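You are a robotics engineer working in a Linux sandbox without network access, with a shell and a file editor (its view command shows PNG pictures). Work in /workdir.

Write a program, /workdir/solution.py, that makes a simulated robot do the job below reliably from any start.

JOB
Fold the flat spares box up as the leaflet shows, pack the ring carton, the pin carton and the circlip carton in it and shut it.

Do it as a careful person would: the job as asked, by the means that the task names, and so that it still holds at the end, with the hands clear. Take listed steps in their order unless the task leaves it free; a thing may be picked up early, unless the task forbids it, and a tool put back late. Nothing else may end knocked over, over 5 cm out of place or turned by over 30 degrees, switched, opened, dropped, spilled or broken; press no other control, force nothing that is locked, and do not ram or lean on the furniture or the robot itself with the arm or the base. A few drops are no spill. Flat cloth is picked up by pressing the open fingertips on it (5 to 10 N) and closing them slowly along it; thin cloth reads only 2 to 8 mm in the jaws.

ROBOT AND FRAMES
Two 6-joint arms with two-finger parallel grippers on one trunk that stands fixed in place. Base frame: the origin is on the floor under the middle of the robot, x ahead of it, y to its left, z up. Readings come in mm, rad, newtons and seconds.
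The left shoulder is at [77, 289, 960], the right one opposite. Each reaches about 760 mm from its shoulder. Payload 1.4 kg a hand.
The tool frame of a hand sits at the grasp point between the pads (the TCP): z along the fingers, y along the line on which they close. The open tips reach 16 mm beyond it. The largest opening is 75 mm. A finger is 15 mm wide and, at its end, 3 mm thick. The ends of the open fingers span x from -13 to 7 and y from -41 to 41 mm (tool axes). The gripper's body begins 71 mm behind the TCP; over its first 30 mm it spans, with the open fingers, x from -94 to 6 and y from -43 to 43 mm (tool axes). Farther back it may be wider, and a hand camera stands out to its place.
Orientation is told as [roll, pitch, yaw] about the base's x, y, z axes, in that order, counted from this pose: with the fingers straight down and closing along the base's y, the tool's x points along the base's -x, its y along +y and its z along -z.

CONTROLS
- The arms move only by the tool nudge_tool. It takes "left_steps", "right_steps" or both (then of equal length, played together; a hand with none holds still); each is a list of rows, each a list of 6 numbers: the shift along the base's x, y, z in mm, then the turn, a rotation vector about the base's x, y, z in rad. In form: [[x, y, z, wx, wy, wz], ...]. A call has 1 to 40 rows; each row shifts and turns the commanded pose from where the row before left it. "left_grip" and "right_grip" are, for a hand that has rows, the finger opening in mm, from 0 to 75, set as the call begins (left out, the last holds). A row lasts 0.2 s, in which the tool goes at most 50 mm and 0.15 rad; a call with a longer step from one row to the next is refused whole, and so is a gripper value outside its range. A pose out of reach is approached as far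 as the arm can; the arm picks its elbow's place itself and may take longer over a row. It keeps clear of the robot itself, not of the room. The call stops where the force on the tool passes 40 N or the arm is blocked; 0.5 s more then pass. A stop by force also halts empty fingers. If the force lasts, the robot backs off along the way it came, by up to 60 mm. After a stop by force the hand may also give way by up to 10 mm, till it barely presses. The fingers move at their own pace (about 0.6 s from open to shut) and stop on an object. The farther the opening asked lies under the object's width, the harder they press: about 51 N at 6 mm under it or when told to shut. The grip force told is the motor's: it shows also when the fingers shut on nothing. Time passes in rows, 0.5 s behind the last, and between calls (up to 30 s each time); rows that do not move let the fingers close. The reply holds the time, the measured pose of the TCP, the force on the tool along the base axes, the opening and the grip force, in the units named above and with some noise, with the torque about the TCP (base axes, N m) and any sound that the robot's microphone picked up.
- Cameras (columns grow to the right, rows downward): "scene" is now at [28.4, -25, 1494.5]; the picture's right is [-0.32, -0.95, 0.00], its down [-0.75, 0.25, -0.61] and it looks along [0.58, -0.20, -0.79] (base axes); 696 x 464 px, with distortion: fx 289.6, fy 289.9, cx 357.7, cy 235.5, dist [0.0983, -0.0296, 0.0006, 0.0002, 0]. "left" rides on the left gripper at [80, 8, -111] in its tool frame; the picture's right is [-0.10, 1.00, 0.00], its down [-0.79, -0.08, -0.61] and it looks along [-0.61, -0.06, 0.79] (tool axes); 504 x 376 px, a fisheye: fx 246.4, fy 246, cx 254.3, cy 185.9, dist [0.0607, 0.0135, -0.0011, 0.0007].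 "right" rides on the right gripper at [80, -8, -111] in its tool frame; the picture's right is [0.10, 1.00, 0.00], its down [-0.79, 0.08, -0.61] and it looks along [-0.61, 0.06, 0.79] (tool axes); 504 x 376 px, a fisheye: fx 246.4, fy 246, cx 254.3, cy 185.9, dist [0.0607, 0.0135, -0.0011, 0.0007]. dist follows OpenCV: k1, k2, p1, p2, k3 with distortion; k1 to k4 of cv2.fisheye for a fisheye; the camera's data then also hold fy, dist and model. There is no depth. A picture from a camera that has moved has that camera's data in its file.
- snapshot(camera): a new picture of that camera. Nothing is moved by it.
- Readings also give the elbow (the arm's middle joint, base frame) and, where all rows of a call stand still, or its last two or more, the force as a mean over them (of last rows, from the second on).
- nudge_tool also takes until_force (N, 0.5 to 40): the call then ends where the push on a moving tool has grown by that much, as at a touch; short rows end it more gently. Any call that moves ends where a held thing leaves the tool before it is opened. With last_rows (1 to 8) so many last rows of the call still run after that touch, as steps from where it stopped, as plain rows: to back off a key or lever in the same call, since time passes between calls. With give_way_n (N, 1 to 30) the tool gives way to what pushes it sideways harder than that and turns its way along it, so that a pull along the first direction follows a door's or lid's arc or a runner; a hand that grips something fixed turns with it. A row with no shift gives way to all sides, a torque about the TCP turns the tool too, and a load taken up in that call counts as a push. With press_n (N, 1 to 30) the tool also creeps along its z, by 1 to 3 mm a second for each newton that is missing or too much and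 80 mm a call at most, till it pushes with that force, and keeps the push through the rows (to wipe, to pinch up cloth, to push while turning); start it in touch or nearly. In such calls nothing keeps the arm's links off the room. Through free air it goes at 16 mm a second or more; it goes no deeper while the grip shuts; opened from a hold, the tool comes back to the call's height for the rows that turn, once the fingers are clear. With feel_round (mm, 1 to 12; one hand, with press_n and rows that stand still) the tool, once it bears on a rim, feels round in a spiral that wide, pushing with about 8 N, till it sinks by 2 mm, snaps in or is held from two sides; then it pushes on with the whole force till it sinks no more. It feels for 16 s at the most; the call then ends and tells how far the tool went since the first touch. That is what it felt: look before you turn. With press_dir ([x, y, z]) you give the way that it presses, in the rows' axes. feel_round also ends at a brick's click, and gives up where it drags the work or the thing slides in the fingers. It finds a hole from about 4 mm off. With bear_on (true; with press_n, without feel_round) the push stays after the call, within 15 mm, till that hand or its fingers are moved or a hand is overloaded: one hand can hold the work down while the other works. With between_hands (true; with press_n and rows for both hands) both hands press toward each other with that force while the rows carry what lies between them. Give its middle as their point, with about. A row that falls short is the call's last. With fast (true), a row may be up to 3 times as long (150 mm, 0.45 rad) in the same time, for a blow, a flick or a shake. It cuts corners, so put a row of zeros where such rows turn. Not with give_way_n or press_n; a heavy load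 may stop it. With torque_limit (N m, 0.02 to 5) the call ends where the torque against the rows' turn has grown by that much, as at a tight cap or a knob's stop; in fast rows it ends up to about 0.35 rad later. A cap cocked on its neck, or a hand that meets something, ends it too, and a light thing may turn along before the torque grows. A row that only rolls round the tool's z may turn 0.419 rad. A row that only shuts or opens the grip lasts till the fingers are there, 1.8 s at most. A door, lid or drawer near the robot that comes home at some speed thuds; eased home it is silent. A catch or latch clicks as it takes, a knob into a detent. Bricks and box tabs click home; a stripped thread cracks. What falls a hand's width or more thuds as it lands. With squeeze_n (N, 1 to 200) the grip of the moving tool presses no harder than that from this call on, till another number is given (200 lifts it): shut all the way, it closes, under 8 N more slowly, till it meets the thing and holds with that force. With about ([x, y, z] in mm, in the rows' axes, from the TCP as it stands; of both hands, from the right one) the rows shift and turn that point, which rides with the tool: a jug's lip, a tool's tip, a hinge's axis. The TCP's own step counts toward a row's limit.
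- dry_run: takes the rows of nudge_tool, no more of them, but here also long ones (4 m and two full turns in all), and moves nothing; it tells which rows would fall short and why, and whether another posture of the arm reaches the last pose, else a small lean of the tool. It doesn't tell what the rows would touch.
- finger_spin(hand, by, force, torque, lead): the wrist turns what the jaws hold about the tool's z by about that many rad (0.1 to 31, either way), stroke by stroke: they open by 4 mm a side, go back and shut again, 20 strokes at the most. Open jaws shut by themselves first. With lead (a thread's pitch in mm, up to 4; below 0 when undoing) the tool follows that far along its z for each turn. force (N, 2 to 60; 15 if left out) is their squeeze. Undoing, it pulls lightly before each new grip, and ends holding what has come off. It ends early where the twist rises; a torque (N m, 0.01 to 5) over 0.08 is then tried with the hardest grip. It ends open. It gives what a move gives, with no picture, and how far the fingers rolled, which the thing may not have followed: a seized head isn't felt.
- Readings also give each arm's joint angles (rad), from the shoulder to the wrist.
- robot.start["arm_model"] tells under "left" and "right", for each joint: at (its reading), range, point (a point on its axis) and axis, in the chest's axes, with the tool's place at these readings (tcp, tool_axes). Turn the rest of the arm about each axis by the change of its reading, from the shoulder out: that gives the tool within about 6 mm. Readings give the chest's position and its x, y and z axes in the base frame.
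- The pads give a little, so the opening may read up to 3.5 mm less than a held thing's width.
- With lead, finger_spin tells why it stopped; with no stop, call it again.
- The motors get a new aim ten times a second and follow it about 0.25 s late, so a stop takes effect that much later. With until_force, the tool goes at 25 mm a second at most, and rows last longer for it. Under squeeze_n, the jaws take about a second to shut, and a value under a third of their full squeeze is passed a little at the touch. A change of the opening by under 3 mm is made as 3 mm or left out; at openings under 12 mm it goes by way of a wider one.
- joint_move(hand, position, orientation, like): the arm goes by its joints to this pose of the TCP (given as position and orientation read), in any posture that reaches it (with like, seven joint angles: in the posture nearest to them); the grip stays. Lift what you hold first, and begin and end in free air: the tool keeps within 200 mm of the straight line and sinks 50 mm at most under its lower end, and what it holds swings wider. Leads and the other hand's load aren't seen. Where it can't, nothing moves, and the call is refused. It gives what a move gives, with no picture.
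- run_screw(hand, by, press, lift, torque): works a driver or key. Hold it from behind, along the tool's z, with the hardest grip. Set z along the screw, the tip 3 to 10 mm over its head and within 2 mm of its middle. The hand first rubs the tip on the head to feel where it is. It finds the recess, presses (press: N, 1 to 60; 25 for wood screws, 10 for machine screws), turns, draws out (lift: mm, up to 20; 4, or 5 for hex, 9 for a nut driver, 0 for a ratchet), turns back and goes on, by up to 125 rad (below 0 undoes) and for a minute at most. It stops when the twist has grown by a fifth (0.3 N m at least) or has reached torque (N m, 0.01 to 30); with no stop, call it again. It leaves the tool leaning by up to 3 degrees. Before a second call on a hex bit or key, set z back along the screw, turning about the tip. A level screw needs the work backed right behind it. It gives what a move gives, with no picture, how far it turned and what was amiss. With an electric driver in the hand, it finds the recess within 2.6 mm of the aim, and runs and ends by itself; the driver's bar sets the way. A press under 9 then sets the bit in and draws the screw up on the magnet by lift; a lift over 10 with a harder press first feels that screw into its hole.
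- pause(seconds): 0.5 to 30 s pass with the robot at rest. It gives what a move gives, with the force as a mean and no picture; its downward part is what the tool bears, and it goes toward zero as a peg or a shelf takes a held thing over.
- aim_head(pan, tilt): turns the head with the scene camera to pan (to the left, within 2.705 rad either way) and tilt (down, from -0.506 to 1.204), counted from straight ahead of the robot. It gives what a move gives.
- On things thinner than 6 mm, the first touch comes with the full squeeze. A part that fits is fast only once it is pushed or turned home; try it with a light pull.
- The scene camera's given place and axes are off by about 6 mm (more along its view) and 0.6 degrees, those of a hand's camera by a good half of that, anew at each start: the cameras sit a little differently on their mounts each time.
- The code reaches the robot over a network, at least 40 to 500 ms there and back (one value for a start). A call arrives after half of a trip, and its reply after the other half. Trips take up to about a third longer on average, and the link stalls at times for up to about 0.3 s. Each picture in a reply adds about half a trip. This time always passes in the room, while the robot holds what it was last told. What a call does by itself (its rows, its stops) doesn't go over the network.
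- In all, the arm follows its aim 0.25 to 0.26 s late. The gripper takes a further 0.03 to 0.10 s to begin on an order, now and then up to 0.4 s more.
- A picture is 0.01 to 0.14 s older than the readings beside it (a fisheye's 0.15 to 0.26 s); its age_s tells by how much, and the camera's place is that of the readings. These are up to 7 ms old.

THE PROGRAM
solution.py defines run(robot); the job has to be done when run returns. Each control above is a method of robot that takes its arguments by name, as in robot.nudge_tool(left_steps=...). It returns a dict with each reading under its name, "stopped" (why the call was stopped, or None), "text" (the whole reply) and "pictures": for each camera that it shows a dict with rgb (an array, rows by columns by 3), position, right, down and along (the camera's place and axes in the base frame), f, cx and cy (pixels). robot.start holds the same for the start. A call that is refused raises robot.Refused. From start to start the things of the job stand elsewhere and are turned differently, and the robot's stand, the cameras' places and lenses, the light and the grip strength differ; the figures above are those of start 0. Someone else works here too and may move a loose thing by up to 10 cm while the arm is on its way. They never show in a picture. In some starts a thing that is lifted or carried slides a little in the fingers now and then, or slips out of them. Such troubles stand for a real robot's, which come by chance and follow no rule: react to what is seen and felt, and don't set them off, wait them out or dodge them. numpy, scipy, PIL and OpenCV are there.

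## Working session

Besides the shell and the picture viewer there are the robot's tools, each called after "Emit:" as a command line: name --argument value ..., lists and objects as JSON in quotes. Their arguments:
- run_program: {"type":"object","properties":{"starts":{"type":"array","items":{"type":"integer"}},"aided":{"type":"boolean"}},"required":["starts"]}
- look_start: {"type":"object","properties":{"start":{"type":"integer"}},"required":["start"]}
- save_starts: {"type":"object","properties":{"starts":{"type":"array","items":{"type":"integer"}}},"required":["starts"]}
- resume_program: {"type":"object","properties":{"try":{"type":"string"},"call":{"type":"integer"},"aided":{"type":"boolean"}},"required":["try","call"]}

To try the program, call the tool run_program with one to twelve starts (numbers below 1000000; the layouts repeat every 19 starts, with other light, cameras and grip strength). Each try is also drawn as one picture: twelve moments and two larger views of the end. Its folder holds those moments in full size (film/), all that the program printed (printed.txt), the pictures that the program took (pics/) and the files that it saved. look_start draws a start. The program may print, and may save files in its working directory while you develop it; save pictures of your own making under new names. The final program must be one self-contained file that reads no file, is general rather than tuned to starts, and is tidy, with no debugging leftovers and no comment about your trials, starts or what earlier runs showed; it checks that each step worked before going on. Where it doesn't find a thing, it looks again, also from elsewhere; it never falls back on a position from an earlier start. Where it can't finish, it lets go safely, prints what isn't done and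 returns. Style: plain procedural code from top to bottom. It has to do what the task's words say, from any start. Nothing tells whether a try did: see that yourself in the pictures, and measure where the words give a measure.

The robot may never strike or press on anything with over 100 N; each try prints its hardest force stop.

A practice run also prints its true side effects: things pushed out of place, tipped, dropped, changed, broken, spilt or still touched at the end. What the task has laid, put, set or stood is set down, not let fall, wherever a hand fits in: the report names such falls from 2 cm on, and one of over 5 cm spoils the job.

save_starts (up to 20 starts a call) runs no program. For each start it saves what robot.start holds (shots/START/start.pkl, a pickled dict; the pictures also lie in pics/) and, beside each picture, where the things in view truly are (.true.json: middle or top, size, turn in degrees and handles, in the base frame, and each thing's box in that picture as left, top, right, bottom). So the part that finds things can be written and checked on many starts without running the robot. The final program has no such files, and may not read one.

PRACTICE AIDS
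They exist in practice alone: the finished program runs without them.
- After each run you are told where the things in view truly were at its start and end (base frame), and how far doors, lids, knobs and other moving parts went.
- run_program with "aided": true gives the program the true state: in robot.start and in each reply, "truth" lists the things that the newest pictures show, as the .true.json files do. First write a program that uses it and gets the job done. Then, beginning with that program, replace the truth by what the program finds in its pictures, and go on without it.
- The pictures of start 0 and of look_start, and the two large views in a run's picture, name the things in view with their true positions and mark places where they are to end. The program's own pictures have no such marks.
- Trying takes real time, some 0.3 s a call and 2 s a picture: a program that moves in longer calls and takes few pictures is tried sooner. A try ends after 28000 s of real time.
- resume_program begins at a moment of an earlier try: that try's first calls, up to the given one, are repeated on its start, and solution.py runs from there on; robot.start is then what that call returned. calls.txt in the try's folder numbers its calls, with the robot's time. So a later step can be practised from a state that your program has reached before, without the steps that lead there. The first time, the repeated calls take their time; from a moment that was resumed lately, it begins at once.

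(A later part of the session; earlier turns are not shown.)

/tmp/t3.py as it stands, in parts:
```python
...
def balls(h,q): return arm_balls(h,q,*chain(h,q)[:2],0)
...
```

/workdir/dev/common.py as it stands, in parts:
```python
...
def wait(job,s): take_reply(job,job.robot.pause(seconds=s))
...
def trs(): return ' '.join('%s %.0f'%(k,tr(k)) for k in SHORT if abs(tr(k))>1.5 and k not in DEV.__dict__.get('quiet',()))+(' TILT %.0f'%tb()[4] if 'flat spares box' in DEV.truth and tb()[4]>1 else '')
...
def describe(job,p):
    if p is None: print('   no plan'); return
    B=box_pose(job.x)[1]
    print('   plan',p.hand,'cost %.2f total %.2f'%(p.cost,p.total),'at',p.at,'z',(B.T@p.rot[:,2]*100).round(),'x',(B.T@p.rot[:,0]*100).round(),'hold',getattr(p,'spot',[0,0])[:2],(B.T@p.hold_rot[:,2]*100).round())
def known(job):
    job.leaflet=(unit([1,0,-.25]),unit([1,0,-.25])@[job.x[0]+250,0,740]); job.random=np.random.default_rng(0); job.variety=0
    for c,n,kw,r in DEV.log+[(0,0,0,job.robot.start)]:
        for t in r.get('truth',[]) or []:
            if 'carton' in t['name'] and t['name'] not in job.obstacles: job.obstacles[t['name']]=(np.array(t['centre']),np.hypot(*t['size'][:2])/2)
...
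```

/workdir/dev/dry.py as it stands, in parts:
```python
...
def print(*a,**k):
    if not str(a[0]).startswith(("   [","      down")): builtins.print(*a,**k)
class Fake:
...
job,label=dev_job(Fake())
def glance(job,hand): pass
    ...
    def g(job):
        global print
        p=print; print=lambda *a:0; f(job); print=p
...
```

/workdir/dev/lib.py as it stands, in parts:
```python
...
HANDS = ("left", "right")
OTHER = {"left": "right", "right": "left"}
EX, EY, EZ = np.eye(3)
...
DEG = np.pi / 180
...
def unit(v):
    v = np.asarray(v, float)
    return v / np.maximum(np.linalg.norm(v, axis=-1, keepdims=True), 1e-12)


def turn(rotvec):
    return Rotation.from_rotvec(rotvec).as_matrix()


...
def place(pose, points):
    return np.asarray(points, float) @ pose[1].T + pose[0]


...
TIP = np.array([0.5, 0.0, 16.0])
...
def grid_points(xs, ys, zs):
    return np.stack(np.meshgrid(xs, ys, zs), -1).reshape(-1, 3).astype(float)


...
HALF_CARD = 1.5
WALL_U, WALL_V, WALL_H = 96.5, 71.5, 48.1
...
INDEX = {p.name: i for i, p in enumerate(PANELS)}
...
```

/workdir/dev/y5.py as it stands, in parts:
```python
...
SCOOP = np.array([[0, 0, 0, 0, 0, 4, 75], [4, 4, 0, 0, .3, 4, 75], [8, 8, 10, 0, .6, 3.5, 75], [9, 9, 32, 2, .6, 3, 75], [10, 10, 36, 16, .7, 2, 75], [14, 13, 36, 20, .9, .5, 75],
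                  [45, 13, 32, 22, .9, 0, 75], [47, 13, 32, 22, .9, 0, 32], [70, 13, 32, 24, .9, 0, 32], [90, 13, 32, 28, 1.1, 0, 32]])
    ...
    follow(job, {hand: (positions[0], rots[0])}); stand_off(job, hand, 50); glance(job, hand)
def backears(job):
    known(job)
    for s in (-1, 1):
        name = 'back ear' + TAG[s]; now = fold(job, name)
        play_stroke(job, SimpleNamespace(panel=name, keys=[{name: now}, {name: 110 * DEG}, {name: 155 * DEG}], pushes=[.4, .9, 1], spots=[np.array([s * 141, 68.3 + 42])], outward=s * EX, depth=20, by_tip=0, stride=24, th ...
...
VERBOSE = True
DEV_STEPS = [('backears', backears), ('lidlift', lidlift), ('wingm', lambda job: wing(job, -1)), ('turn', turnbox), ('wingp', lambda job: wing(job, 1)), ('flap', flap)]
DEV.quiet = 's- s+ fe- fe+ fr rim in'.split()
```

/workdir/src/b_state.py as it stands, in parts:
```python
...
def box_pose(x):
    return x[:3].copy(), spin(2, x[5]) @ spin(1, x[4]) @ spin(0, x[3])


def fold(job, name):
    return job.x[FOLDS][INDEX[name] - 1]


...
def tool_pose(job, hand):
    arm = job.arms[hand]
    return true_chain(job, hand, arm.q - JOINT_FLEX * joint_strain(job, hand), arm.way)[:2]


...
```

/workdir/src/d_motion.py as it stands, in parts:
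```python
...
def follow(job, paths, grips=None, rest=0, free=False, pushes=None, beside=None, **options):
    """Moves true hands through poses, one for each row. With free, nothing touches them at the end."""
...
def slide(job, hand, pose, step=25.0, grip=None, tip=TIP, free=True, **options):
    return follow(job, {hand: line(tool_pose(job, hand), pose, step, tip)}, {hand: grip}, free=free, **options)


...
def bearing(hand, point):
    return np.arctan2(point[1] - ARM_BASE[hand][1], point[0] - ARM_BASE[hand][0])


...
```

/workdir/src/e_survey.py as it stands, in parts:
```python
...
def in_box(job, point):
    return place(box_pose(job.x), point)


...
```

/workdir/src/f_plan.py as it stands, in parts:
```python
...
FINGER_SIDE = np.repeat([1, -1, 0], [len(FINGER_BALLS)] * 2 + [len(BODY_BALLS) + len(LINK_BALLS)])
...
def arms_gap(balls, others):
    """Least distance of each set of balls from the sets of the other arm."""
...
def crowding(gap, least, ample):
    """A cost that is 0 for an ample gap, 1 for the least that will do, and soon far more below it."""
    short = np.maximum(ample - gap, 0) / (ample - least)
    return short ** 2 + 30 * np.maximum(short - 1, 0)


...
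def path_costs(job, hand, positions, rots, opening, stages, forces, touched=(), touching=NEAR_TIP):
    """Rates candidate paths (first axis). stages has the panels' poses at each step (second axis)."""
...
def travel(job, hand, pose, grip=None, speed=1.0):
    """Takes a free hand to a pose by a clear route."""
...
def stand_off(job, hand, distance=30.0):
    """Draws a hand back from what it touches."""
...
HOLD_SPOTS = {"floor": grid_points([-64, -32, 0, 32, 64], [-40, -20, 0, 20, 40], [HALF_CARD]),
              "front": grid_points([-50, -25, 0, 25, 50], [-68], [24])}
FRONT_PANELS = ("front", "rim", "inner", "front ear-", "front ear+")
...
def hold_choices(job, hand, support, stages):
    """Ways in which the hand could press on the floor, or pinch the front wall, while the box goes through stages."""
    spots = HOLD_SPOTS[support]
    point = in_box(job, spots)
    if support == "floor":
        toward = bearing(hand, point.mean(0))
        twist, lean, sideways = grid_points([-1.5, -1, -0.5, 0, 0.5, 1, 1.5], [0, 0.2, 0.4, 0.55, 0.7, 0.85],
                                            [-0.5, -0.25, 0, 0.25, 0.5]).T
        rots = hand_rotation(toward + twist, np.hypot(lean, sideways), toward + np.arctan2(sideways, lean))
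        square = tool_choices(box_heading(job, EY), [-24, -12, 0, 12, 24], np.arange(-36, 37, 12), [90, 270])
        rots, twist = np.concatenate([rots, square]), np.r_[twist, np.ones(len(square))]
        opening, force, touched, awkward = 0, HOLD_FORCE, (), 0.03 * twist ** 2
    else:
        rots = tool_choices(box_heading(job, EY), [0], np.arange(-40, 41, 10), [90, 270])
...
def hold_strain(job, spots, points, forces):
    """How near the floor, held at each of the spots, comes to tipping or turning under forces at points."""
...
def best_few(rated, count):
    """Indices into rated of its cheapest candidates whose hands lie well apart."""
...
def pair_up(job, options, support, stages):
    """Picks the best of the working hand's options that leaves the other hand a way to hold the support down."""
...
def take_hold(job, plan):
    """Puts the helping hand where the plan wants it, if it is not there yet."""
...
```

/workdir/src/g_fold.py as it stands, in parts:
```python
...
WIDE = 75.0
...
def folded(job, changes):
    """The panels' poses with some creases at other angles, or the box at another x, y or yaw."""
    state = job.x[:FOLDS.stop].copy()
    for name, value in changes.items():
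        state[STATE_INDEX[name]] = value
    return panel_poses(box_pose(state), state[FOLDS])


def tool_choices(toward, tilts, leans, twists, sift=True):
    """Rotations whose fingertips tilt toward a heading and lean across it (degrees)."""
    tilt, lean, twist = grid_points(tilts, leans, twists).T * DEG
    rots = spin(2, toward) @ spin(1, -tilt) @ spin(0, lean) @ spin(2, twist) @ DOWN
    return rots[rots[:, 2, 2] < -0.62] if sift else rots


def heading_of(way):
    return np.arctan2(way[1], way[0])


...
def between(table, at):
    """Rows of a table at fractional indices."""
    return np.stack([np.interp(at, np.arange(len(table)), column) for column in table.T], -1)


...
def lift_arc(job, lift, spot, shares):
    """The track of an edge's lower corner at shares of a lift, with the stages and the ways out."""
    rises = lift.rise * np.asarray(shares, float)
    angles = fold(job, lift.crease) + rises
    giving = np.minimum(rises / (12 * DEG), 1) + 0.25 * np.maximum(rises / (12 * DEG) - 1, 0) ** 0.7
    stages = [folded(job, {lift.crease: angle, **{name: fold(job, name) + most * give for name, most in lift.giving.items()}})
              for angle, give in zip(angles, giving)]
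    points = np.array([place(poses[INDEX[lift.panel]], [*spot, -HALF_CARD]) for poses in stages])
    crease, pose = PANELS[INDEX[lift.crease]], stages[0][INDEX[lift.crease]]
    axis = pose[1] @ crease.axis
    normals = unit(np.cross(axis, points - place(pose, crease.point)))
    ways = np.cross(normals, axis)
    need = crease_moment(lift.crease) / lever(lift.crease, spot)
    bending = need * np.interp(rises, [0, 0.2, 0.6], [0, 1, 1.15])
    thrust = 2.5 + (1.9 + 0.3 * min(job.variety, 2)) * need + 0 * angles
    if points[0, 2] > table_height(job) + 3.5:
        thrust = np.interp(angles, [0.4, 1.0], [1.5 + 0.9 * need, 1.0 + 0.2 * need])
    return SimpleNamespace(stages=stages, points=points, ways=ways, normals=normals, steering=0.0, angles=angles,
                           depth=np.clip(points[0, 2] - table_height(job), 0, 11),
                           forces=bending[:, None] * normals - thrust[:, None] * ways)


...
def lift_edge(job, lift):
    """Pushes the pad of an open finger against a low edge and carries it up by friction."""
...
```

```bash
cd /workdir && cat build.py dev/dry.py && python3 - <<'E'
import re
s=open('src/f_plan.py').read()
s=s.replace('''              "front": grid_points([-50, -25, 0, 25, 50], [-68], [24])}''','''              "back": grid_points([-70, -40, -15, 15, 40, 70], [92, 104], [HALF_CARD]),
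              "front": grid_points([-50, -25, 0, 25, 50], [-68], [24])}''')
s=s.replace('''    if support == "floor":
        toward = bearing(hand, point.mean(0))''','''    if support != "front":
        toward = bearing(hand, point.mean(0))''')
open('src/f_plan.py','w').write(s)
s=open('dev/y5.py').read()
a=s.index('SCOOP = '); b=s.index('def backears')
new='''SCOOP = np.array([[0, 0, 38, 22, 0, 0, 75], [10, 8, 38, 22, .8, .5, 75], [35, 13, 34, 22, .9, .3, 75], [37, 13, 34, 22, .9, .3, 34], [65, 15, 30, 24, 1, 0, 34], [90, 20, 26, 28, 1.1, 0, 34]])

def scoop_path(job, u, rots, tips, table):
    start = fold(job, 'back'), fold(job, 'lid')
    stages = [folded(job, dict(back=max(row[0] * DEG, start[0]), lid=row[1] * DEG + start[1], flap=0.18 * row[1] * DEG + fold(job, 'flap'))) for row in table]
    points = np.array([place(poses[INDEX['flap']], [u, 292, -HALF_CARD]) for poses in stages])
    axis = box_pose(job.x)[1][:, 0]
    normals = unit(np.cross(axis, points - in_box(job, [0, WALL_V, 0])))
    forces = table[:, 4:5] * normals - table[:, 5:6] * np.cross(normals, axis)
    rots = turn(np.outer(-table[:, 2] * DEG, axis)) @ rots[:, None]
    contact = tips[:, None] + table[:, 3:4] * [-0.2, 0, -1] + np.sign(tips[:, None, 1:2]) * (table[:, 6:] - WIDE) / 2 * EY
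    return points - np.einsum('nkij,nkj->nki', rots, contact), rots, forces, stages, points

def lidset(job):
    known(job)
    lift_edge(job, SimpleNamespace(crease='lid', panel='flap', spots=[np.array([u, 292.]) for u in (0, -40, 40)], rise=32 * DEG, support='back', giving={'flap': 3 * DEG}, stride=20))

def lidlift(job):
    inward = -box_pose(job.x)[1][:, 1]
    choices = tool_choices(heading_of(inward), [0], np.arange(-45, 46, 9), [90, 270], False)
    tips = TIP - np.sign(choices[:, :, 1] @ inward)[:, None] * EY * WIDE / 2; options = []
    for u in (0, -30, 30):
        positions, rots, forces, stages, points = scoop_path(job, u, choices, tips, SCOOP)
        for hand in HANDS:
            rated = path_costs(job, hand, positions, rots, SCOOP[:, 6], stages, forces, ['flap', 'lid'], FINGER_SIDE != 0)
            rated.costs += 2 * (1 + choices[rated.keep, 2, 2])
            options += [SimpleNamespace(hand=hand, cost=rated.costs[i], balls=rated.balls[i], aimed=rated.aimed[i], rot=choices[rated.keep[i]], tip=tips[rated.keep[i]], at=u, points=points, forces=forces) for i in best_few(rated, 5)]
    plan = pair_up(job, options, 'floor', stages); describe(job, plan); hand = plan.hand
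    take_hold(job, plan)
    for last in (0, 1):
        positions, rots = (a[0] for a in scoop_path(job, plan.at, plan.rot[None], plan.tip[None], SCOOP[:1])[:2])
        clear = positions[0] + 12 * np.sign(plan.tip[1]) * rots[0][:, 1]
        if not last:
            travel(job, hand, (clear - 35 * rots[0][:, 2], rots[0]), WIDE); glance(job, hand)
    slide(job, hand, (clear + 4 * EZ, rots[0]), 12)
    for k in range(1, len(SCOOP)):
        table = between(SCOOP, np.linspace(k - 1, k, 9 if SCOOP[k, 6] == SCOOP[k - 1, 6] else 3)[k > 1:])
        positions, rots, forces, _, _ = scoop_path(job, plan.at, plan.rot[None], plan.tip[None], table)
        follow(job, {hand: (positions[0], rots[0])}, {hand: table[-1, 6]}, pushes={hand: forces})
        print('   ', SCOOP[k], (tool_pose(job, hand)[0] - positions[0, -1]) @ box_pose(job.x)[1], trs())
    wait(job, 3); print('   held', trs())
    table = between(SCOOP, np.linspace(len(SCOOP) - 1, len(SCOOP) - 2.5, 10)[1:]); table[:, 1] *= np.linspace(1, .3, 9); table[:, 4] *= np.linspace(.7, 0, 9)
    positions, rots, forces, _, _ = scoop_path(job, plan.at, plan.rot[None], plan.tip[None], table)
    follow(job, {hand: (positions[0], rots[0])}); print('   back', trs()); stand_off(job, hand, 50); glance(job, hand)
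'''
s=s[:a]+new+s[b:]
s=s.replace("('lidlift', lidlift)","('lidset', lidset), ('lidlift', lidlift)")
open('dev/y5.py','w').write(s)
E
./build.py y5 049_start4 lidlift lidset
```

```text
#!/usr/bin/env python3
"""build.py EXPERIMENT [RUN LABEL]: joins src/*.py and a dev script into solution.py"""
import sys,glob,base64,pickle
parts=[f for f in sorted(glob.glob('/workdir/src/[a-y]_*.py'))]
s=''.join(open(f).read() for f in parts)
if sys.argv[1]!='final':
    res='None'
    if len(sys.argv)>2:
        d=sorted(glob.glob('/workdir/runs/'+(sys.argv[2] if '_' in sys.argv[2] else '%03d_*'%int(sys.argv[2]))))[0]
        b=open(f'{d}/ckpt_{sys.argv[3]}.pkl','rb').read()
        res=repr((sys.argv[4] if len(sys.argv)>4 else sys.argv[3],base64.b64encode(b).decode())); print('resume',d.split('/')[-1],'call',pickle.loads(b)[0])
    s+='\n\nRESUME = '+res+'\n'+open('/workdir/src/z_dev.py').read()+open('/workdir/dev/common.py').read()+'\n\n'+open(f'/workdir/dev/{sys.argv[1]}.py').read()
open('/workdir/solution.py','w').write(s.rstrip()+'\n')
compile(s,'solution.py','exec')
import os,builtins,dis,types
os.makedirs('/tmp/chk',exist_ok=True); os.chdir('/tmp/chk'); g={'__name__':'x'}; code=compile(s,'solution.py','exec'); exec(code,g)
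def names(c):
    for i in dis.get_instructions(c):
        if i.opname=='LOAD_GLOBAL' and i.argval not in g and not hasattr(builtins,i.argval): print('UNDEFINED',i.argval,'in',c.co_name)
    for k in c.co_consts:
        if isinstance(k,types.CodeType): names(k)
names(code)
"""dry.py [code]: runs solution.py against an ideal stand-in robot (planning check)"""
import os,sys,builtins
os.makedirs('/tmp/chk',exist_ok=True); os.chdir('/tmp/chk')
exec(compile(open('/workdir/solution.py').read(),'solution.py','exec'))
def print(*a,**k):
    if not str(a[0]).startswith(("   [","      down")): builtins.print(*a,**k)
class Fake:
    Refused=Exception; start={}
    def __getattr__(s,n):
        def f(**kw):
            r=dict(stopped=None,text='',clock=0)
            for h in HANDS:
                a=job.arms[h]; q=a.aim-a.way*joint_lag(job,h,a.aim) if a.holds is None or a.holds[2]>5 else a.q
                p,R=chain(h,q)[:2]; r[h+'_position']=p; r[h+'_orientation']=Rotation.from_matrix(R@DOWN.T).as_euler('xyz'); r[h+'_grip_width']=kw.get(h+'_grip',a.opening) or 8*(kw.get('squeeze_n',200)<200); r[h+'_grip_force']=0
            return r
        return f
job,label=dev_job(Fake())
def glance(job,hand): pass
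def snap(job,*a): pass
def why(job,hand,positions,rots,opening,stages,forces,touched=(),touching=NEAR_TIP):
    q,room=motor_joints(job,hand,positions,rots); k=np.argsort(-room.min(1))[:3]
    for i in k:
        b=arm_balls(hand,q[i],positions[i],rots[i],opening)
        print(hand,i,'room',(room[i]*100).round(),'room gaps',room_gaps(job,b).min(1),'card',np.array([card_gaps(p,b[j],touched,touching).min() for j,p in enumerate(stages)]))
def quiet(f):
    def g(job):
        global print
        p=print; print=lambda *a:0; f(job); print=p
    return g
def explain(only='left',n=4):
    global path_costs
    _pc=path_costs; c=[0]
    def pc(job,hand,*a):
        r=_pc(job,hand,*a)
        if hand==only and c[0]<n: c[0]+=1; print(hand,len(r.keep),np.sort(r.costs)[:4]); why(job,hand,*a)
        return r
    path_costs=pc
if len(sys.argv)>1: exec(sys.argv[1])
for name,step in DEV_STEPS:
    if label is not None and name!=label: continue
    label=None; print('---',name); step(job)
resume 049_start4 call 349
```

Emit:
resume_program --try "049_start4" --call 349 --aided true

```text
start 4: the program ran to its end; ended at 752 s after 0 calls; force stops 0; side effects: kit box is still touched; picture: runs/055_start4/film.png
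truly, at the start (base frame, mm): flat spares box middle [372.0, 136.0, 741.0], turned 2.0 degrees; ring carton middle [448.0, -132.0, 749.0], turned 167.0 degrees; flat spares box inside top [372.0, 137.0, 743.0], turned 2.0 degrees; pin carton middle [535.0, -189.0, 750.0], turned -83.0 degrees; circlip carton middle [525.0, -75.0, 749.0], turned -74.0 degrees; flat spares box left side middle [251.0, 132.0, 741.0], turned to 0.0 degrees (shut 90.0, open 0.0); flat spares box left front ear middle [255.0, 34.0, 741.0], turned to -0.0 degrees (shut 90.0, open 0.0); flat spares box front wall middle [375.0, 40.0, 741.0], turned to -0.0 degrees (shut 90.0, open 0.0); flat spares box wall top middle [376.0, 13.0, 741.0], turned to -0.0 degrees (shut 90.0, open 0.0); flat spares box inner wall middle [377.0, -14.0, 741.0], turned to -0.0 degrees (shut 90.0, open 0.0); flat spares box left back ear middle [248.0, 227.0, 741.0], turned to 0.0 degrees (shut 90.0, open 0.0); flat spares box back wall middle [369.0, 231.0, 741.0], turned to -0.0 degrees (shut 90.0, open 0.0); flat spares box right side middle [492.0, 140.0, 741.0], turned to 0.0 degrees (shut 90.0, open 0.0); flat spares box right front ear middle [496.0, 42.0, 741.0], turned to -0.0 degrees (shut 90.0, open 0.0); flat spares box right back ear middle [489.0, 235.0, 741.0], turned to 0.0 degrees (shut 90.0, open 0.0); flat spares box left lid wing middle [255.0, 321.0, 741.0], turned to 0.0 degrees (shut 90.0, open 0.0)
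truly, at the end (base frame, mm): flat spares box middle [371.0, 135.0, 741.0], turned 2.0 degrees; ring carton middle [448.0, -132.0, 749.0], turned 167.0 degrees; flat spares box inside top [371.0, 137.0, 743.0], turned 2.0 degrees; pin carton middle [535.0, -189.0, 750.0], turned -83.0 degrees; circlip carton middle [525.0, -75.0, 749.0], turned -74.0 degrees; flat spares box left side middle [274.0, 133.0, 766.0], turned to 88.7 degrees (shut 90.0, open 0.0); flat spares box right back ear middle [439.0, 205.0, 766.0], turned to 89.9 degrees (shut 90.0, open 0.0); flat spares box left back ear middle [299.0, 201.0, 766.0], turned to 91.3 degrees (shut 90.0, open 0.0); flat spares box left front ear middle [305.0, 65.0, 766.0], turned to 89.6 degrees (shut 90.0, open 0.0); flat spares box back wall middle [369.0, 231.0, 741.0], turned to 0.0 degrees (shut 90.0, open 0.0); flat spares box inner wall middle [373.0, 71.0, 767.0], turned to 98.1 degrees (shut 90.0, open 0.0); flat spares box front wall middle [373.0, 64.0, 766.0], turned to 89.5 degrees (shut 90.0, open 0.0); flat spares box wall top middle [373.0, 67.0, 790.0], turned to 80.9 degrees (shut 90.0, open 0.0); flat spares box right side middle [468.0, 138.0, 766.0], turned to 88.7 degrees (shut 90.0, open 0.0); flat spares box lid middle [366.0, 322.0, 742.0], turned to -0.0 degrees (shut 90.0, open 0.0); flat spares box right lid wing middle [476.0, 327.0, 742.0], turned to 0.0 degrees (shut 90.0, open 0.0)
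truly, parts that move: flat spares box left side turns from 90 (shut) to 0 (open) degrees: 0 at the start, 0 to 88.7 on the way, 88.7 at the end; flat spares box left front ear turns from 90 (shut) to 0 (open) degrees: -0 at the start, -0 to 89.6 on the way, 89.6 at the end; flat spares box front wall turns from 90 (shut) to 0 (open) degrees: -0 at the start, -0 to 89.5 on the way, 89.5 at the end; flat spares box wall top turns from 90 (shut) to 0 (open) degrees: -0 at the start, -0 to 80.9 on the way, 80.9 at the end; flat spares box inner wall turns from 90 (shut) to 0 (open) degrees: -0 at the start, -0 to 98.1 on the way, 98.1 at the end; flat spares box left back ear turns from 90 (shut) to 0 (open) degrees: 0 at the start, 0 to 91.3 on the way, 91.3 at the end; flat spares box back wall turns from 90 (shut) to 0 (open) degrees: -0 at the start, -0 to -0 on the way, 0 at the end; flat spares box right side turns from 90 (shut) to 0 (open) degrees: 0 at the start, 0 to 88.7 on the way, 88.7 at the end
```

```bash
cd /workdir && ./p "" 200
```

```text
== 055_start4
--- lidset at call 349, clock 752
Traceback (most recent call last):
  File "solution.py", line 1874, in lidset
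    lift_edge(job, SimpleNamespace(crease='lid', panel='flap', spots=[np.array([u, 292.]) for u in (0, -40, 40)], rise=32 * DEG, support='back', giving={'flap': 3 * DEG}, stride=20))
    ~~~~~~~~~^^^^^^^^^^^^^^^^^^^^^^^^^^^^^^^^^^^^^^^^^^^^^^^^^^^^^^^^^^^^^^^^^^^^^^^^^^^^^^^^^^^^^^^^^^^^^^^^^^^^^^^^^^^^^^^^^^^^^^^^^^^^^^^^^^^^^^^^^^^^^^^^^^^^^^^^^^^^^^^^^^^^^^^^^
  File "solution.py", line 1504, in lift_edge
    plan = plan_lift(job, lift)
  File "solution.py", line 1467, in plan_lift
    return pair_up(job, options, lift.support, stages[1:])
  File "solution.py", line 1281, in pair_up
    raise Failed("the hands cannot both get at the box")
<run_path>.Failed: the hands cannot both get at the box
```

View /workdir/pics/tops.png

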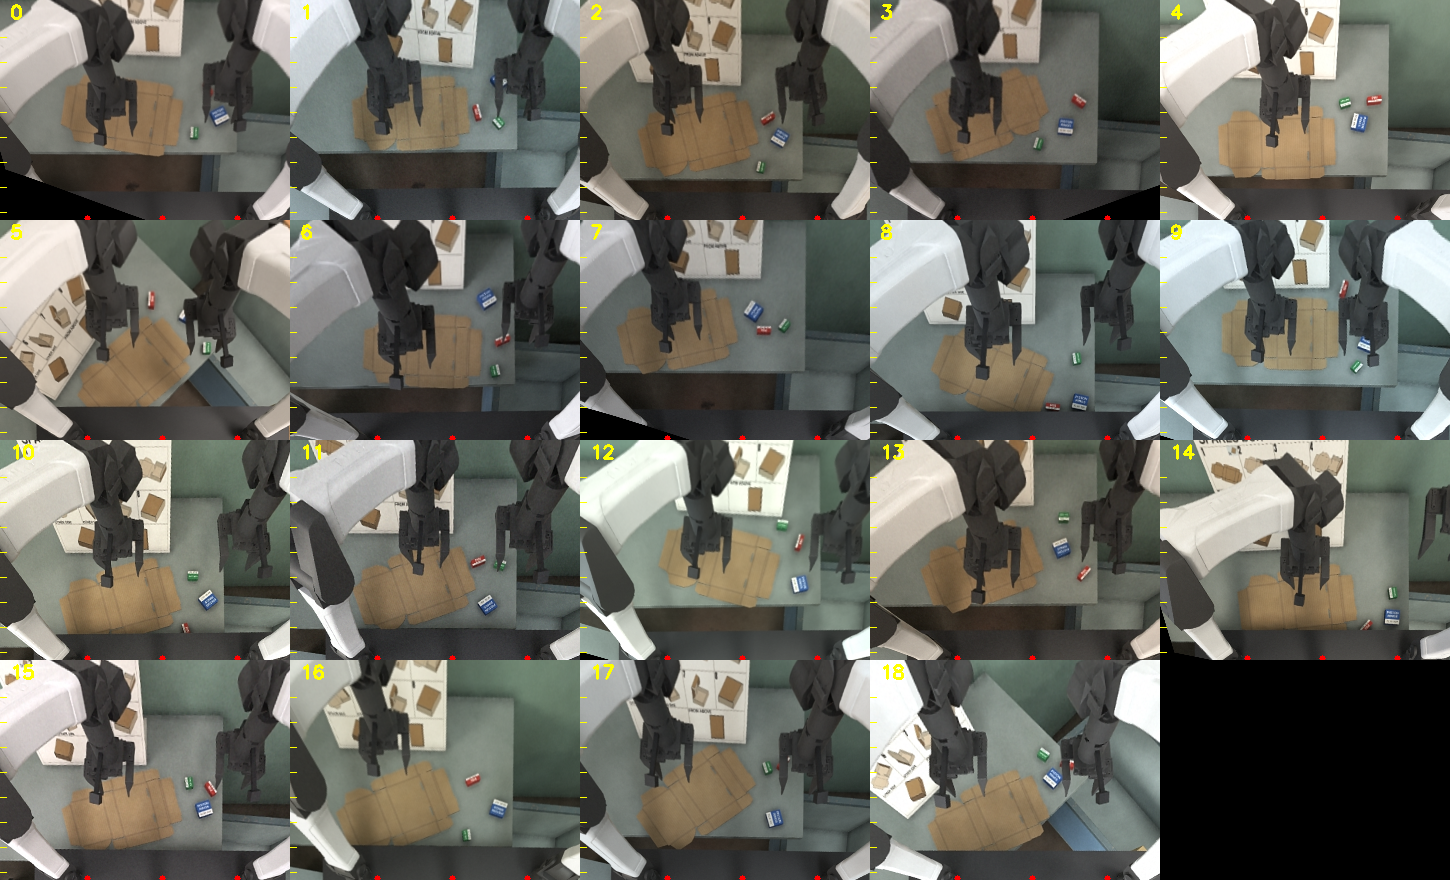

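```bash
cd /workdir && cat src/c_vision.py; cat dev/top.py; ls pics | head -50
```

```text
# ---------------------------------------------------------------- seeing the box

SHELF = grid_points(np.linspace(20, 165, 4), np.linspace(-420, 420, 9), [860, 900])


def take_picture(job, name):
    return job.robot.snapshot(camera=name)["pictures"][name]


def colour_maps(picture):
    """Warmth (log of red over blue) and log brightness."""
    rgb = cv2.GaussianBlur(picture["rgb"].astype(np.float32), (0, 0), 0.7) + 6
    return np.log(rgb[..., 0] / rgb[..., 2]), np.log(rgb.mean(2))


def sample(image, pixels, beyond=np.nan):
    pixels = np.asarray(pixels, np.float32)
    flat = pixels.reshape(-1, pixels.shape[-2], 2) if pixels.ndim > 2 else pixels[None]
    if flat.size == 0:
        return np.zeros(pixels.shape[:-1], np.float32)
    values = cv2.remap(image, flat, None, cv2.INTER_LINEAR, borderMode=cv2.BORDER_CONSTANT, borderValue=beyond)
    return values.reshape(pixels.shape[:-1] + image.shape[2:])


def robot_mask(job, name, picture, camera):
    """1 where the robot may hide the scene, or the lens gives no picture."""
    mask = np.zeros(picture["rgb"].shape[:2], np.uint8)
    shapes = [SHELF] if name == "scene" else []
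    for hand in HANDS:
        parts = arm_shapes(job, hand)
        shapes += parts[:3] if hand == name else parts
    for points in shapes:
        points = points[unit(local(camera, points))[:, 2] > (0.3 if name == "scene" else 0.05)]
        if len(points) > 2:
            cv2.fillConvexPoly(mask, cv2.convexHull(project(picture, camera, points).round().astype(np.int32)), 1)
    if name != "scene":
        rows, columns = np.indices(mask.shape)
        mask[np.hypot(columns - picture["cx"], rows - picture["cy"]) > 1.13 * picture["f"]] = 1
    size = 5 if name == "scene" else 9
    return cv2.dilate(mask, np.ones((size, size), np.uint8)).astype(np.float32)


def new_view(job, name, picture):
    camera, slope = camera_state(job, name, picture)
    warmth, light = colour_maps(picture)
    return SimpleNamespace(name=name, picture=picture, camera=camera, slope=slope, warmth=warmth, light=light,
                           mask=robot_mask(job, name, picture, camera), card=None)


def shifted_camera(camera, change):
    return camera[0] + change[:3], turn(change[3:]) @ camera[1]


def visible_edges(view, camera, poses, chosen=None):
    """Where the panels' edges lie in the picture, and whether card or background lies beyond them."""
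    pick = np.arange(len(EDGES.panel)) if chosen is None else np.flatnonzero(chosen[EDGES.panel])
    panel, crease = EDGES.panel[pick], EDGES.crease[pick]
    rots = np.array([p[1] for p in poses])[panel]
    points = np.array([p[0] for p in poses])[panel] + np.einsum("nij,nj->ni", rots, EDGES.at[pick])
    outward = np.einsum("nij,nj->ni", rots, EDGES.normal[pick])
    along = np.cross(rots[..., 2], outward)
    ray = unit(points - camera[0])
    facing = -(ray * rots[..., 2]).sum(1)
    across = unit(np.cross(along, ray))
    across *= np.sign((across * outward).sum(1))[:, None]
    points = points + HALF_CARD * np.where(crease[:, None], across, rots[..., 2] * np.sign(facing)[:, None])
    pixels = project(view.picture, camera, points)
    gradient = np.stack([project(view.picture, camera, points + e) - pixels for e in np.eye(3)], -1)
    normal = unit(np.einsum("nij,nj->ni", gradient, along)[:, ::-1] * [1, -1])
    scale = np.einsum("ni,nij,nj->n", normal, gradient, across)
    normal *= np.sign(scale)[:, None]
    scale = np.maximum(np.abs(scale), 0.05)
    rows = np.arange(len(pick))
    depths = ray_depths(poses, camera[0], points - across * 1.0, 1.0)
    depths[panel, rows] = np.inf
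    distance = np.linalg.norm(points - camera[0], axis=1)
    seen = depths.min(0) > 1 - 5 / distance
    depths = ray_depths(poses, camera[0], points + across * (1.5 + 2.5 / scale)[:, None])
    depths[panel, rows] = np.inf
    backed = np.isfinite(depths.min(0))
    seen &= ~(backed & (crease | (depths.min(0) < 1 + 7 / distance)))
    seen &= (sample(view.mask, pixels, 1.0) < 0.5) & (local(camera, points)[:, 2] > 20)
    seen &= np.abs(facing) * scale * 35 > 3
    return SimpleNamespace(panel=panel[seen], points=points[seen], pixels=pixels[seen], normal=normal[seen],
                           scale=scale[seen], backed=backed[seen],
                           gradient=np.einsum("ni,nij->nj", normal, gradient)[seen])


def card_warmth(view, edges):
    inside = sample(view.warmth, edges.pixels - 5 * edges.normal)
    inside = inside[np.isfinite(inside)]
    return float(np.clip(np.percentile(inside, 75), 0.22, 0.75)) if len(inside) > 10 else 0.45


def edge_strength(view, edges, reach):
    """How much each place along the edges' normals looks like the edge of card."""
    offsets = np.arange(-reach - 2.5, reach + 2.6, 0.5)
    pixels = edges.pixels[:, None] + edges.normal[:, None] * offsets[:, None]
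    warmth, light = sample(view.warmth, pixels), sample(view.light, pixels)
    free = sample(view.mask, pixels, 1.0) < 0.5
    cooler = warmth[:, 3:-7] - warmth[:, 7:-3]
    darker = light[:, 3:-7] - light[:, 7:-3]
    on_card = warmth[:, :-10] > view.card - 0.2
    off_card = warmth[:, 10:] < view.card - 0.17
    silhouette = (np.maximum(cooler, 0) + 0.6 * np.abs(darker)) * np.where(off_card, 1.0, 0.3)
    inner = np.maximum(darker, -0.7 * darker) * np.where(off_card, 0.3, 1.0)
    strength = np.where(edges.backed[:, None], inner, silhouette) * (on_card & free[:, :-10] & free[:, 10:])
    return offsets[5:-5], np.nan_to_num(strength)


def strongest(offsets, strength, spread, least):
    """For each profile the offset of the best peak near its middle, and whether there is one."""
    padded = np.pad(strength, ((0, 0), (2, 2)))
    peaks = (strength >= padded[:, 1:-3]) & (strength >= padded[:, 3:-1]) & (strength > least)
    score = peaks * np.minimum(strength, 0.35) * np.exp(-0.5 * (offsets / spread[:, None]) ** 2)
    best = score.argmax(1)
    rows = np.arange(len(best))
    near = np.stack([padded[rows, best + k] for k in range(5)], 1)
    near = np.maximum(near - 0.5 * near[:, 2:3], 1e-9)
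    return offsets[best] + 0.5 * (near @ np.arange(-2, 3)) / near.sum(1), score[rows, best] > 0.1 * least


def edge_slopes(edges, camera, poses):
    """Pixels by which each edge moves outward for a unit change of box pose, creases and camera pose."""
    g = edges.gradient
    origin, rot = poses[0]
    yaw = unit(rot[:, 0] * [1, 1, 0])
    axes = np.array([yaw, np.cross(EZ, yaw), EZ])
    pivots = np.array([place(pose, p.point) for pose, p in zip(poses[1:], PANELS[1:])])
    creases = np.array([pose[1] @ p.axis for pose, p in zip(poses[1:], PANELS[1:])])
    folds = np.einsum("nkj,nj->nk", np.cross(creases, edges.points[:, None] - pivots), g) * MOVED_BY[edges.panel]
    return np.hstack([g, np.cross(edges.points - origin, g) @ axes.T, folds,
                      -g, -np.cross(edges.points - camera[0], g)])


def fit_box(job, view):
    """Fits the box's edges to one picture. Returns the fit; absorb_fit takes it into the filter."""
    slope = np.vstack([np.eye(len(job.x))[:20], view.slope])
    jitter = [0.3] * 3 + [0.0005 if view.name == "scene" else 0.0012] * 3
    prior = slope @ job.cov @ slope.T + np.diag(np.r_[[1e-12] * 20, np.square(jitter)])
    weight = np.linalg.inv(prior)
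    change, posterior, share, count = np.zeros(26), prior, 0.0, 0
    for shrink in (1.0, 0.7, 0.5, 0.3, 0.18, 0.1, 0.05, 0.0, 0.0):
        state = job.x[:20] + change[:20]
        camera = shifted_camera(view.camera, change[20:])
        poses = panel_poses(box_pose(state), state[FOLDS])
        edges = visible_edges(view, camera, poses)
        if len(edges.panel) < 8:
            break
        view.card = card_warmth(view, edges)
        slopes = edge_slopes(edges, camera, poses)
        noise = np.hypot(0.45, 0.5 * edges.scale)
        doubt = np.sqrt(np.maximum(np.einsum("ni,ij,nj->n", slopes, shrink ** 2 * prior + posterior * (shrink < 1),
                                             slopes), 0))
        spread = np.minimum(np.hypot(doubt, 1.5 * noise), 22)
        found, ok = strongest(*edge_strength(view, edges, np.ceil(2.2 * spread.max())), spread, 0.05)
        step = np.zeros(26)
        for width in (1.5, 1.0, 0.6, 0.4):
            miss = found - slopes @ step
            tolerance = np.hypot(width * np.minimum(doubt, 22), 1.3 * noise)
            trust = ok * np.where(edges.backed, 0.5, 1.0) / (1 + (miss / tolerance) ** 2) ** 2
            trust = trust / (2.0 * np.hypot(noise, 0.25 * shrink * doubt)) ** 2
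            posterior = np.linalg.inv(weight + slopes.T @ (slopes * trust[:, None]))
            step = posterior @ (slopes.T @ (trust * found) - weight @ change)
        change = change + step
        good = ok & (np.abs(found - slopes @ step) < 2.5 * noise)
        count, share = int(good.sum()), good[~edges.backed].sum() / max((~edges.backed).sum(), 1)
    return SimpleNamespace(slope=slope, prior=prior, change=change, posterior=posterior, share=share, count=count)


def absorb_fit(job, fit):
    absorb(job, fit.slope, fit.prior, fit.change, fit.posterior)


def finger_outline(opening):
    """Points on the fingers' outline as their own camera sees it, with the edges' directions and outsides."""
    rows = []
    for side in (1, -1):
        for z in np.arange(13.0, -10, -2):
            back, front = (np.interp(-z, -FINGER[:, 0], FINGER[:, k]) for k in (1, 2))
            thick = 3 + 0.05 * (16 - z) + 0.003 * (16 - z) ** 2
            rows.append([back, side * opening / 2, z, 0.8, 0, 1, 0, -side, 0])
            rows.append([front, side * (opening / 2 + thick), z, -0.08, -side * 0.15, 1, 0, side, 0])
        for y in (1.0, 1.4, 1.8):
            rows.append([6, side * (opening / 2 + y), 16, 0, 1, 0, 0, 0, 1])
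    rows = np.array(rows)
    return rows[:, :3], rows[:, 3:6], rows[:, 6:]


def fit_fingers(job, hand, picture):
    """Finds how the hand's camera sits on its mount from where it sees the open fingers."""
    points, along, away = finger_outline(job.arms[hand].opening)
    light = np.exp(colour_maps(picture)[1])
    slope = np.eye(len(job.x))[ARM[hand]][-6:]
    prior = slope @ job.cov @ slope.T
    weight = np.linalg.inv(prior)
    change = np.zeros(6)
    for spread in (7.0, 5.0, 3.0, 2.0, 1.5, 1.5):
        camera = shifted_camera(camera_mount(job, hand), change)
        pixels = project(picture, camera, points)
        gradient = np.stack([project(picture, camera, points + e) - pixels for e in np.eye(3)], -1)
        normal = unit(np.einsum("nij,nj->ni", gradient, along)[:, ::-1] * [1, -1])
        normal *= np.sign(np.einsum("ni,nij,nj->n", normal, gradient, away))[:, None]
        g = np.einsum("ni,nij->nj", normal, gradient)
        offsets = np.arange(-2.5 * spread - 1, 2.5 * spread + 1.1, 0.5)
        profile = sample(light, pixels[:, None] + normal[:, None] * offsets[:, None])
        rise = (profile[:, 4:] - profile[:, :-4]) / 150 * (profile[:, :-4] < 120)
        found, ok = strongest(offsets[2:-2], np.nan_to_num(rise), np.full(len(points), spread), 0.1)
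        slopes = np.hstack([-g, -np.cross(points - camera[0], g)])
        step = np.zeros(6)
        for tolerance in (spread, spread / 2):
            trust = ok / (1 + ((found - slopes @ step) / tolerance) ** 2) ** 2 / 0.8 ** 2
            posterior = np.linalg.inv(weight + slopes.T @ (slopes * trust[:, None]))
            step = posterior @ (slopes.T @ (trust * found) - weight @ change)
        change = change + step
    share = (ok & (np.abs(found) < 1.2)).mean()
    if share > 0.7:
        absorb(job, slope, prior, change, posterior)
    return share > 0.7


def table_map(view, origin, size, step, image, height):
    """An image of the view laid on the level plane at height; rows run along x and columns along y."""
    x, y = np.meshgrid(origin[0] + step * np.arange(size[0]), origin[1] + step * np.arange(size[1]), indexing="ij")
    points = np.stack([x, y, np.full(x.shape, height)], -1)
    pixels = project(view.picture, view.camera, points)
    seen = (sample(view.mask, pixels, 1.0) < 0.5) & (unit(local(view.camera, points))[..., 2] > 0.35)
    return np.nan_to_num(sample(image, pixels, 0.0)), seen


def find_blank(job, view):
    """Searches the whole table for the flat blank. Returns how well it matches, and x, y and yaw."""
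    step, half = 5.0, 66
    origin = np.array([100.0, -500.0]) - half * step
    size = (140 + 2 * half, 210 + 2 * half)
    warmth, seen = table_map(view, origin, size, step, view.warmth, job.x[2])
    light = table_map(view, origin, size, step, view.light, job.x[2])[0]
    grey = np.median(view.warmth)
    card = np.clip((warmth - grey - 0.22) / 0.1, -1, 1)
    card = np.where(light < np.median(view.light) - 0.45, -1, card) * seen
    best = (-1.0, 0, 0, 0)
    for yaw in np.arange(0, 360, 4) * DEG:
        shape = np.zeros((2 * half + 1,) * 2, np.uint8)
        for panel in PANELS:
            corners = panel.corners @ spin(2, yaw)[:2, :2].T / step + half
            cv2.fillConvexPoly(shape, (corners[:, ::-1] * 16).round().astype(np.int32), 1, shift=4)
        ring = cv2.dilate(shape, np.ones((11, 11), np.uint8)) - shape
        pattern = (shape / shape.sum() - ring / ring.sum()).astype(np.float32) / 2
        _, score, _, (j, i) = cv2.minMaxLoc(cv2.matchTemplate(card.astype(np.float32), pattern, cv2.TM_CCORR))
        best = max(best, (score, *(origin + step * (np.array([i, j]) + half)), yaw))
    return best


import sys,pickle,json,glob; sys.path.insert(0,'dev')
from lib import *
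tiles=[]
for s in range(19):
    st=pickle.load(open(f'shots/{s}/start.pkl','rb')); pic=st['pictures']['scene']; cam=told_pose(pic)
    x,y=np.meshgrid(950-4.0*np.arange(220),650-4.0*np.arange(290),indexing='ij')
    P=np.stack([x,y,np.full(x.shape,740.)],-1)
    im=sample(pic['rgb'],project(pic,cam,P),0).copy()
    for X in range(100,900,100): cv2.line(im,(0,int((950-X)/4)),(6,int((950-X)/4)),(255,255,0),1)
    for Y in (-300,0,300): cv2.circle(im,(int((650-Y)/4),int((950-60)/4)-4),3,(255,0,0),-1)
    cv2.putText(im,str(s),(10,18),0,.6,(255,255,0),2); tiles.append(im)
tiles.append(tiles[0]*0)
M=np.vstack([np.hstack(tiles[i:i+5]) for i in range(0,20,5)]); cv2.imwrite('pics/tops.png',M[...,::-1])
m1.png
m2.png
tops.png
```

```bash
cd /workdir && python3 - <<'E'
s=open('src/f_plan.py').read()
s=s.replace('''              "back": grid_points([-70, -40, -15, 15, 40, 70], [92, 104], [HALF_CARD]),
''','')
s=s.replace('''    if support != "front":
        toward''','''    if support == "floor":
        toward''')
open('src/f_plan.py','w').write(s)
s=open('src/g_fold.py').read()
s=s.replace("thrust = 2.5 + (1.9 + 0.3 * min(job.variety, 2)) * need + 0 * angles","thrust = max(2.5 + 1.9 * need, 6.5) + 0.8 * min(job.variety, 2) + 0 * angles")
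open('src/g_fold.py','w').write(s)
s=open('dev/y5.py').read()
s=s.replace("rise=32 * DEG, support='back', giving={'flap': 3 * DEG}, stride=20","rise=28 * DEG, support='floor', giving={'back': 7 * DEG, 'flap': 4 * DEG}, stride=45")
open('dev/y5.py','w').write(s)
E
./build.py y5 049_start4 lidlift lidset
```

```text
resume 049_start4 call 349
```

Emit:
resume_program --try "049_start4" --call 349 --aided true

```text
start 4: the program ran to its end; ended at 785 s after 16 calls; force stops 0; side effects: kit box is still touched; picture: runs/056_start4/film.png
truly, at the start (base frame, mm): flat spares box middle [372.0, 136.0, 741.0], turned 2.0 degrees; ring carton middle [448.0, -132.0, 749.0], turned 167.0 degrees; flat spares box inside top [372.0, 137.0, 743.0], turned 2.0 degrees; pin carton middle [535.0, -189.0, 750.0], turned -83.0 degrees; circlip carton middle [525.0, -75.0, 749.0], turned -74.0 degrees; flat spares box left side middle [251.0, 132.0, 741.0], turned to 0.0 degrees (shut 90.0, open 0.0); flat spares box left front ear middle [255.0, 34.0, 741.0], turned to -0.0 degrees (shut 90.0, open 0.0); flat spares box front wall middle [375.0, 40.0, 741.0], turned to -0.0 degrees (shut 90.0, open 0.0); flat spares box wall top middle [376.0, 13.0, 741.0], turned to -0.0 degrees (shut 90.0, open 0.0); flat spares box inner wall middle [377.0, -14.0, 741.0], turned to -0.0 degrees (shut 90.0, open 0.0); flat spares box left back ear middle [248.0, 227.0, 741.0], turned to 0.0 degrees (shut 90.0, open 0.0); flat spares box back wall middle [369.0, 231.0, 741.0], turned to -0.0 degrees (shut 90.0, open 0.0); flat spares box right side middle [492.0, 140.0, 741.0], turned to 0.0 degrees (shut 90.0, open 0.0); flat spares box right front ear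 middle [496.0, 42.0, 741.0], turned to -0.0 degrees (shut 90.0, open 0.0); flat spares box right back ear middle [489.0, 235.0, 741.0], turned to 0.0 degrees (shut 90.0, open 0.0); flat spares box left lid wing middle [255.0, 321.0, 741.0], turned to 0.0 degrees (shut 90.0, open 0.0)
truly, at the end (base frame, mm): flat spares box middle [371.0, 135.0, 741.0], turned 2.0 degrees; ring carton middle [448.0, -132.0, 749.0], turned 167.0 degrees; flat spares box inside top [371.0, 137.0, 743.0], turned 2.0 degrees; pin carton middle [535.0, -189.0, 750.0], turned -83.0 degrees; circlip carton middle [525.0, -75.0, 749.0], turned -74.0 degrees; flat spares box inner wall middle [373.0, 70.0, 767.0], turned to 98.1 degrees (shut 90.0, open 0.0); flat spares box left front ear middle [305.0, 65.0, 766.0], turned to 89.6 degrees (shut 90.0, open 0.0); flat spares box front wall middle [373.0, 63.0, 766.0], turned to 89.5 degrees (shut 90.0, open 0.0); flat spares box wall top middle [373.0, 67.0, 790.0], turned to 80.9 degrees (shut 90.0, open 0.0); flat spares box left side middle [274.0, 133.0, 766.0], turned to 88.7 degrees (shut 90.0, open 0.0); flat spares box left back ear middle [299.0, 201.0, 766.0], turned to 91.3 degrees (shut 90.0, open 0.0); flat spares box lid flap middle [364.0, 406.0, 763.0], turned to 1.1 degrees (shut 90.0, open 0.0); flat spares box back wall middle [369.0, 231.0, 741.0], turned to 0.0 degrees (shut 90.0, open 0.0); flat spares box right side middle [468.0, 138.0, 766.0], turned to 88.7 degrees (shut 90.0, open 0.0); flat spares box right back ear middle [439.0, 205.0, 766.0], turned to 89.9 degrees (shut 90.0, open 0.0); flat spares box lid middle [366.0, 321.0, 751.0], turned to 7.9 degrees (shut 90.0, open 0.0)
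truly, parts that move: flat spares box left side turns from 90 (shut) to 0 (open) degrees: 0 at the start, 0 to 88.7 on the way, 88.7 at the end; flat spares box left front ear turns from 90 (shut) to 0 (open) degrees: -0 at the start, -0 to 89.6 on the way, 89.6 at the end; flat spares box front wall turns from 90 (shut) to 0 (open) degrees: -0 at the start, -0 to 89.5 on the way, 89.5 at the end; flat spares box wall top turns from 90 (shut) to 0 (open) degrees: -0 at the start, -0 to 80.9 on the way, 80.9 at the end; flat spares box inner wall turns from 90 (shut) to 0 (open) degrees: -0 at the start, -0 to 98.1 on the way, 98.1 at the end; flat spares box left back ear turns from 90 (shut) to 0 (open) degrees: 0 at the start, 0 to 91.3 on the way, 91.3 at the end; flat spares box back wall turns from 90 (shut) to 0 (open) degrees: -0 at the start, -0 to 11.1 on the way, 0 at the end; flat spares box right side turns from 90 (shut) to 0 (open) degrees: 0 at the start, 0 to 88.7 on the way, 88.7 at the end
```

```bash
cd /workdir && ./p "" 200
```

```text
== 056_start4
--- lidset at call 349, clock 752
   plan left cost 0.53 total 0.98 at [-40. 292.] z [  0. -10. -99.] x [-100.   -0.   -0.] hold [-32. -20.] [ 12.  16. -98.]
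 355 l 0.95/146 box 379 128 741.4 y0.3 (371 135 y2) be- 91
      down 6 [-2.7 -0.7  1. ]
      slid True [-2.8  0.7  0.5]
      44/45 of 123 off [2.  0.3 0.1] extra 0.0 be- 91 bk 6 lid 8
      88/89 of 123 off [2.1 0.4 0.2] extra -0.0 be- 91 bk 11 lid 15 flp 3
      121/123 of 123 off [2.1 0.2 0.1] extra -0.0 be- 91 bk 11 lid 26 flp 3
      122/123 of 123 off [ 2.  -0.6 -0.3] extra 0.1 be- 91 bk 9 lid 29 flp 3
 365 l 0.86/145 box 378 129 741.2 y1.2 (371 135 y2) be- 91 be+ 90 lid 8
--- lidlift at call 365, clock 784
Traceback (most recent call last):
  File "solution.py", line 1767, in run
    step(job)
    ~~~~^^^^^
  File "solution.py", line 1885, in lidlift
    plan = pair_up(job, options, 'floor', stages); describe(job, plan); hand = plan.hand
  File "solution.py", line 1280, in pair_up
    raise Failed("the hands cannot both get at the box")
<run_path>.Failed: the hands cannot both get at the box
```

```bash
cd /workdir && sed -i 's/rise=28 \* DEG, support=.floor., giving/rise=40 * DEG, support="floor", giving/' dev/y5.py && ./build.py y5 056_start4 lidlift && python3 dev/dry.py "expect(job,'lid',15*DEG,.01); explain('left',2); DEV_STEPS[:]=DEV_STEPS[:3]" 2>&1 | tail -20
```

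```text
resume 056_start4 call 365
--- lidlift
left 7 [0. 0. 0. 0.]
left 16 room [79. 80. 88. 88. 92. 97.] room gaps [ 31.1  40.   97.2  90.7 104.2  94.1] card [43.6 44.  44.7 40.  42.2 41.5]
left 18 room [74. 76. 75. 75. 77. 83.] room gaps [23.4 26.5 77.8 71.5 97.3 74.6] card [37.2 37.7 38.3 40.2 38.9 35.6]
left 14 room [82. 70. 65. 65. 77. 95.] room gaps [ 42.6  57.6  89.3  91.2  88.2 110.8] card [48.4 48.8 49.5 50.2 48.9 46. ]
left 4 [0.  0.1 1.1 1.3]
left 16 room [79. 79. 83. 82. 82. 87.] room gaps [  1.1  15.   84.   76.9 103.5  79.1] card [40.5 41.1 39.6 39.4 38.2 38.2]
left 18 room [68. 67. 66. 66. 68. 74.] room gaps [-6.6 -1.3 64.4 57.3 85.3 58.7] card [37.2 37.7 38.  37.8 34.8 32.4]
left 14 room [83. 70. 64. 64. 77. 98.] room gaps [12.8 34.1 73.7 76.1 88.5 99.7] card [41.2 41.9 40.6 40.4 41.9 42.4]
Traceback (most recent call last):
  File "/workdir/dev/dry.py", line 41, in <module>
    label=None; print('---',name); step(job)
                                   ~~~~^^^^^
  File "solution.py", line 1885, in lidlift
  File "solution.py", line 1280, in pair_up
Failed: the hands cannot both get at the box
```

```bash
cd /workdir && cat >> dev/dry.py <<'E'
E
python3 - <<'E'
s=open('/workdir/dev/dry.py').read()
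s=s.replace("if len(sys.argv)>1: exec","""def pairs():
    global pair_up
    _pu=pair_up
    def pu(job,options,support,stages):
        for o in sorted(options,key=lambda o:o.cost)[:3]:
            if support:
                h=hold_choices(job,OTHER[o.hand],support,stages); st=(support=='floor')*hold_strain(job,h.spots,o.points,o.forces); g=arms_gap(h.balls,o.balls); g2=arms_gap(h.aimed,o.aimed)
                c=h.costs+st+crowding(g,15,50)+crowding(g2,3,18); k=c.argmin()
                print('    ',o.hand,'%.2f'%o.cost,'n',len(c),'best hold %.1f strain %.1f gap %.0f %.0f'%(h.costs[k],st[k],g[k],g2[k]),h.spots[k],'min hold %.1f'%h.costs.min())
        return _pu(job,options,support,stages)
    pair_up=pu
if len(sys.argv)>1: exec""")
open('/workdir/dev/dry.py','w').write(s)
E
python3 dev/dry.py "expect(job,'lid',15*DEG,.01); pairs(); DEV_STEPS[:]=DEV_STEPS[:3]" 2>&1 | tail -20
```

```text
--- lidlift
     left 0.02 n 1245 best hold 53.7 strain 0.5 gap -8 24 [-64.  -40.    1.5] min hold 53.7
     left 0.02 n 1245 best hold 53.7 strain 0.5 gap -17 19 [-64.  -40.    1.5] min hold 53.7
     left 0.02 n 1245 best hold 53.7 strain 0.5 gap 0 33 [-64.  -40.    1.5] min hold 53.7
Traceback (most recent call last):
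  File "/workdir/dev/dry.py", line 52, in <module>
    label=None; print('---',name); step(job)
                                   ~~~~^^^^^
  File "solution.py", line 1885, in lidlift
  File "/workdir/dev/dry.py", line 47, in pu
    return _pu(job,options,support,stages)
  File "solution.py", line 1280, in pair_up
Failed: the hands cannot both get at the box
```

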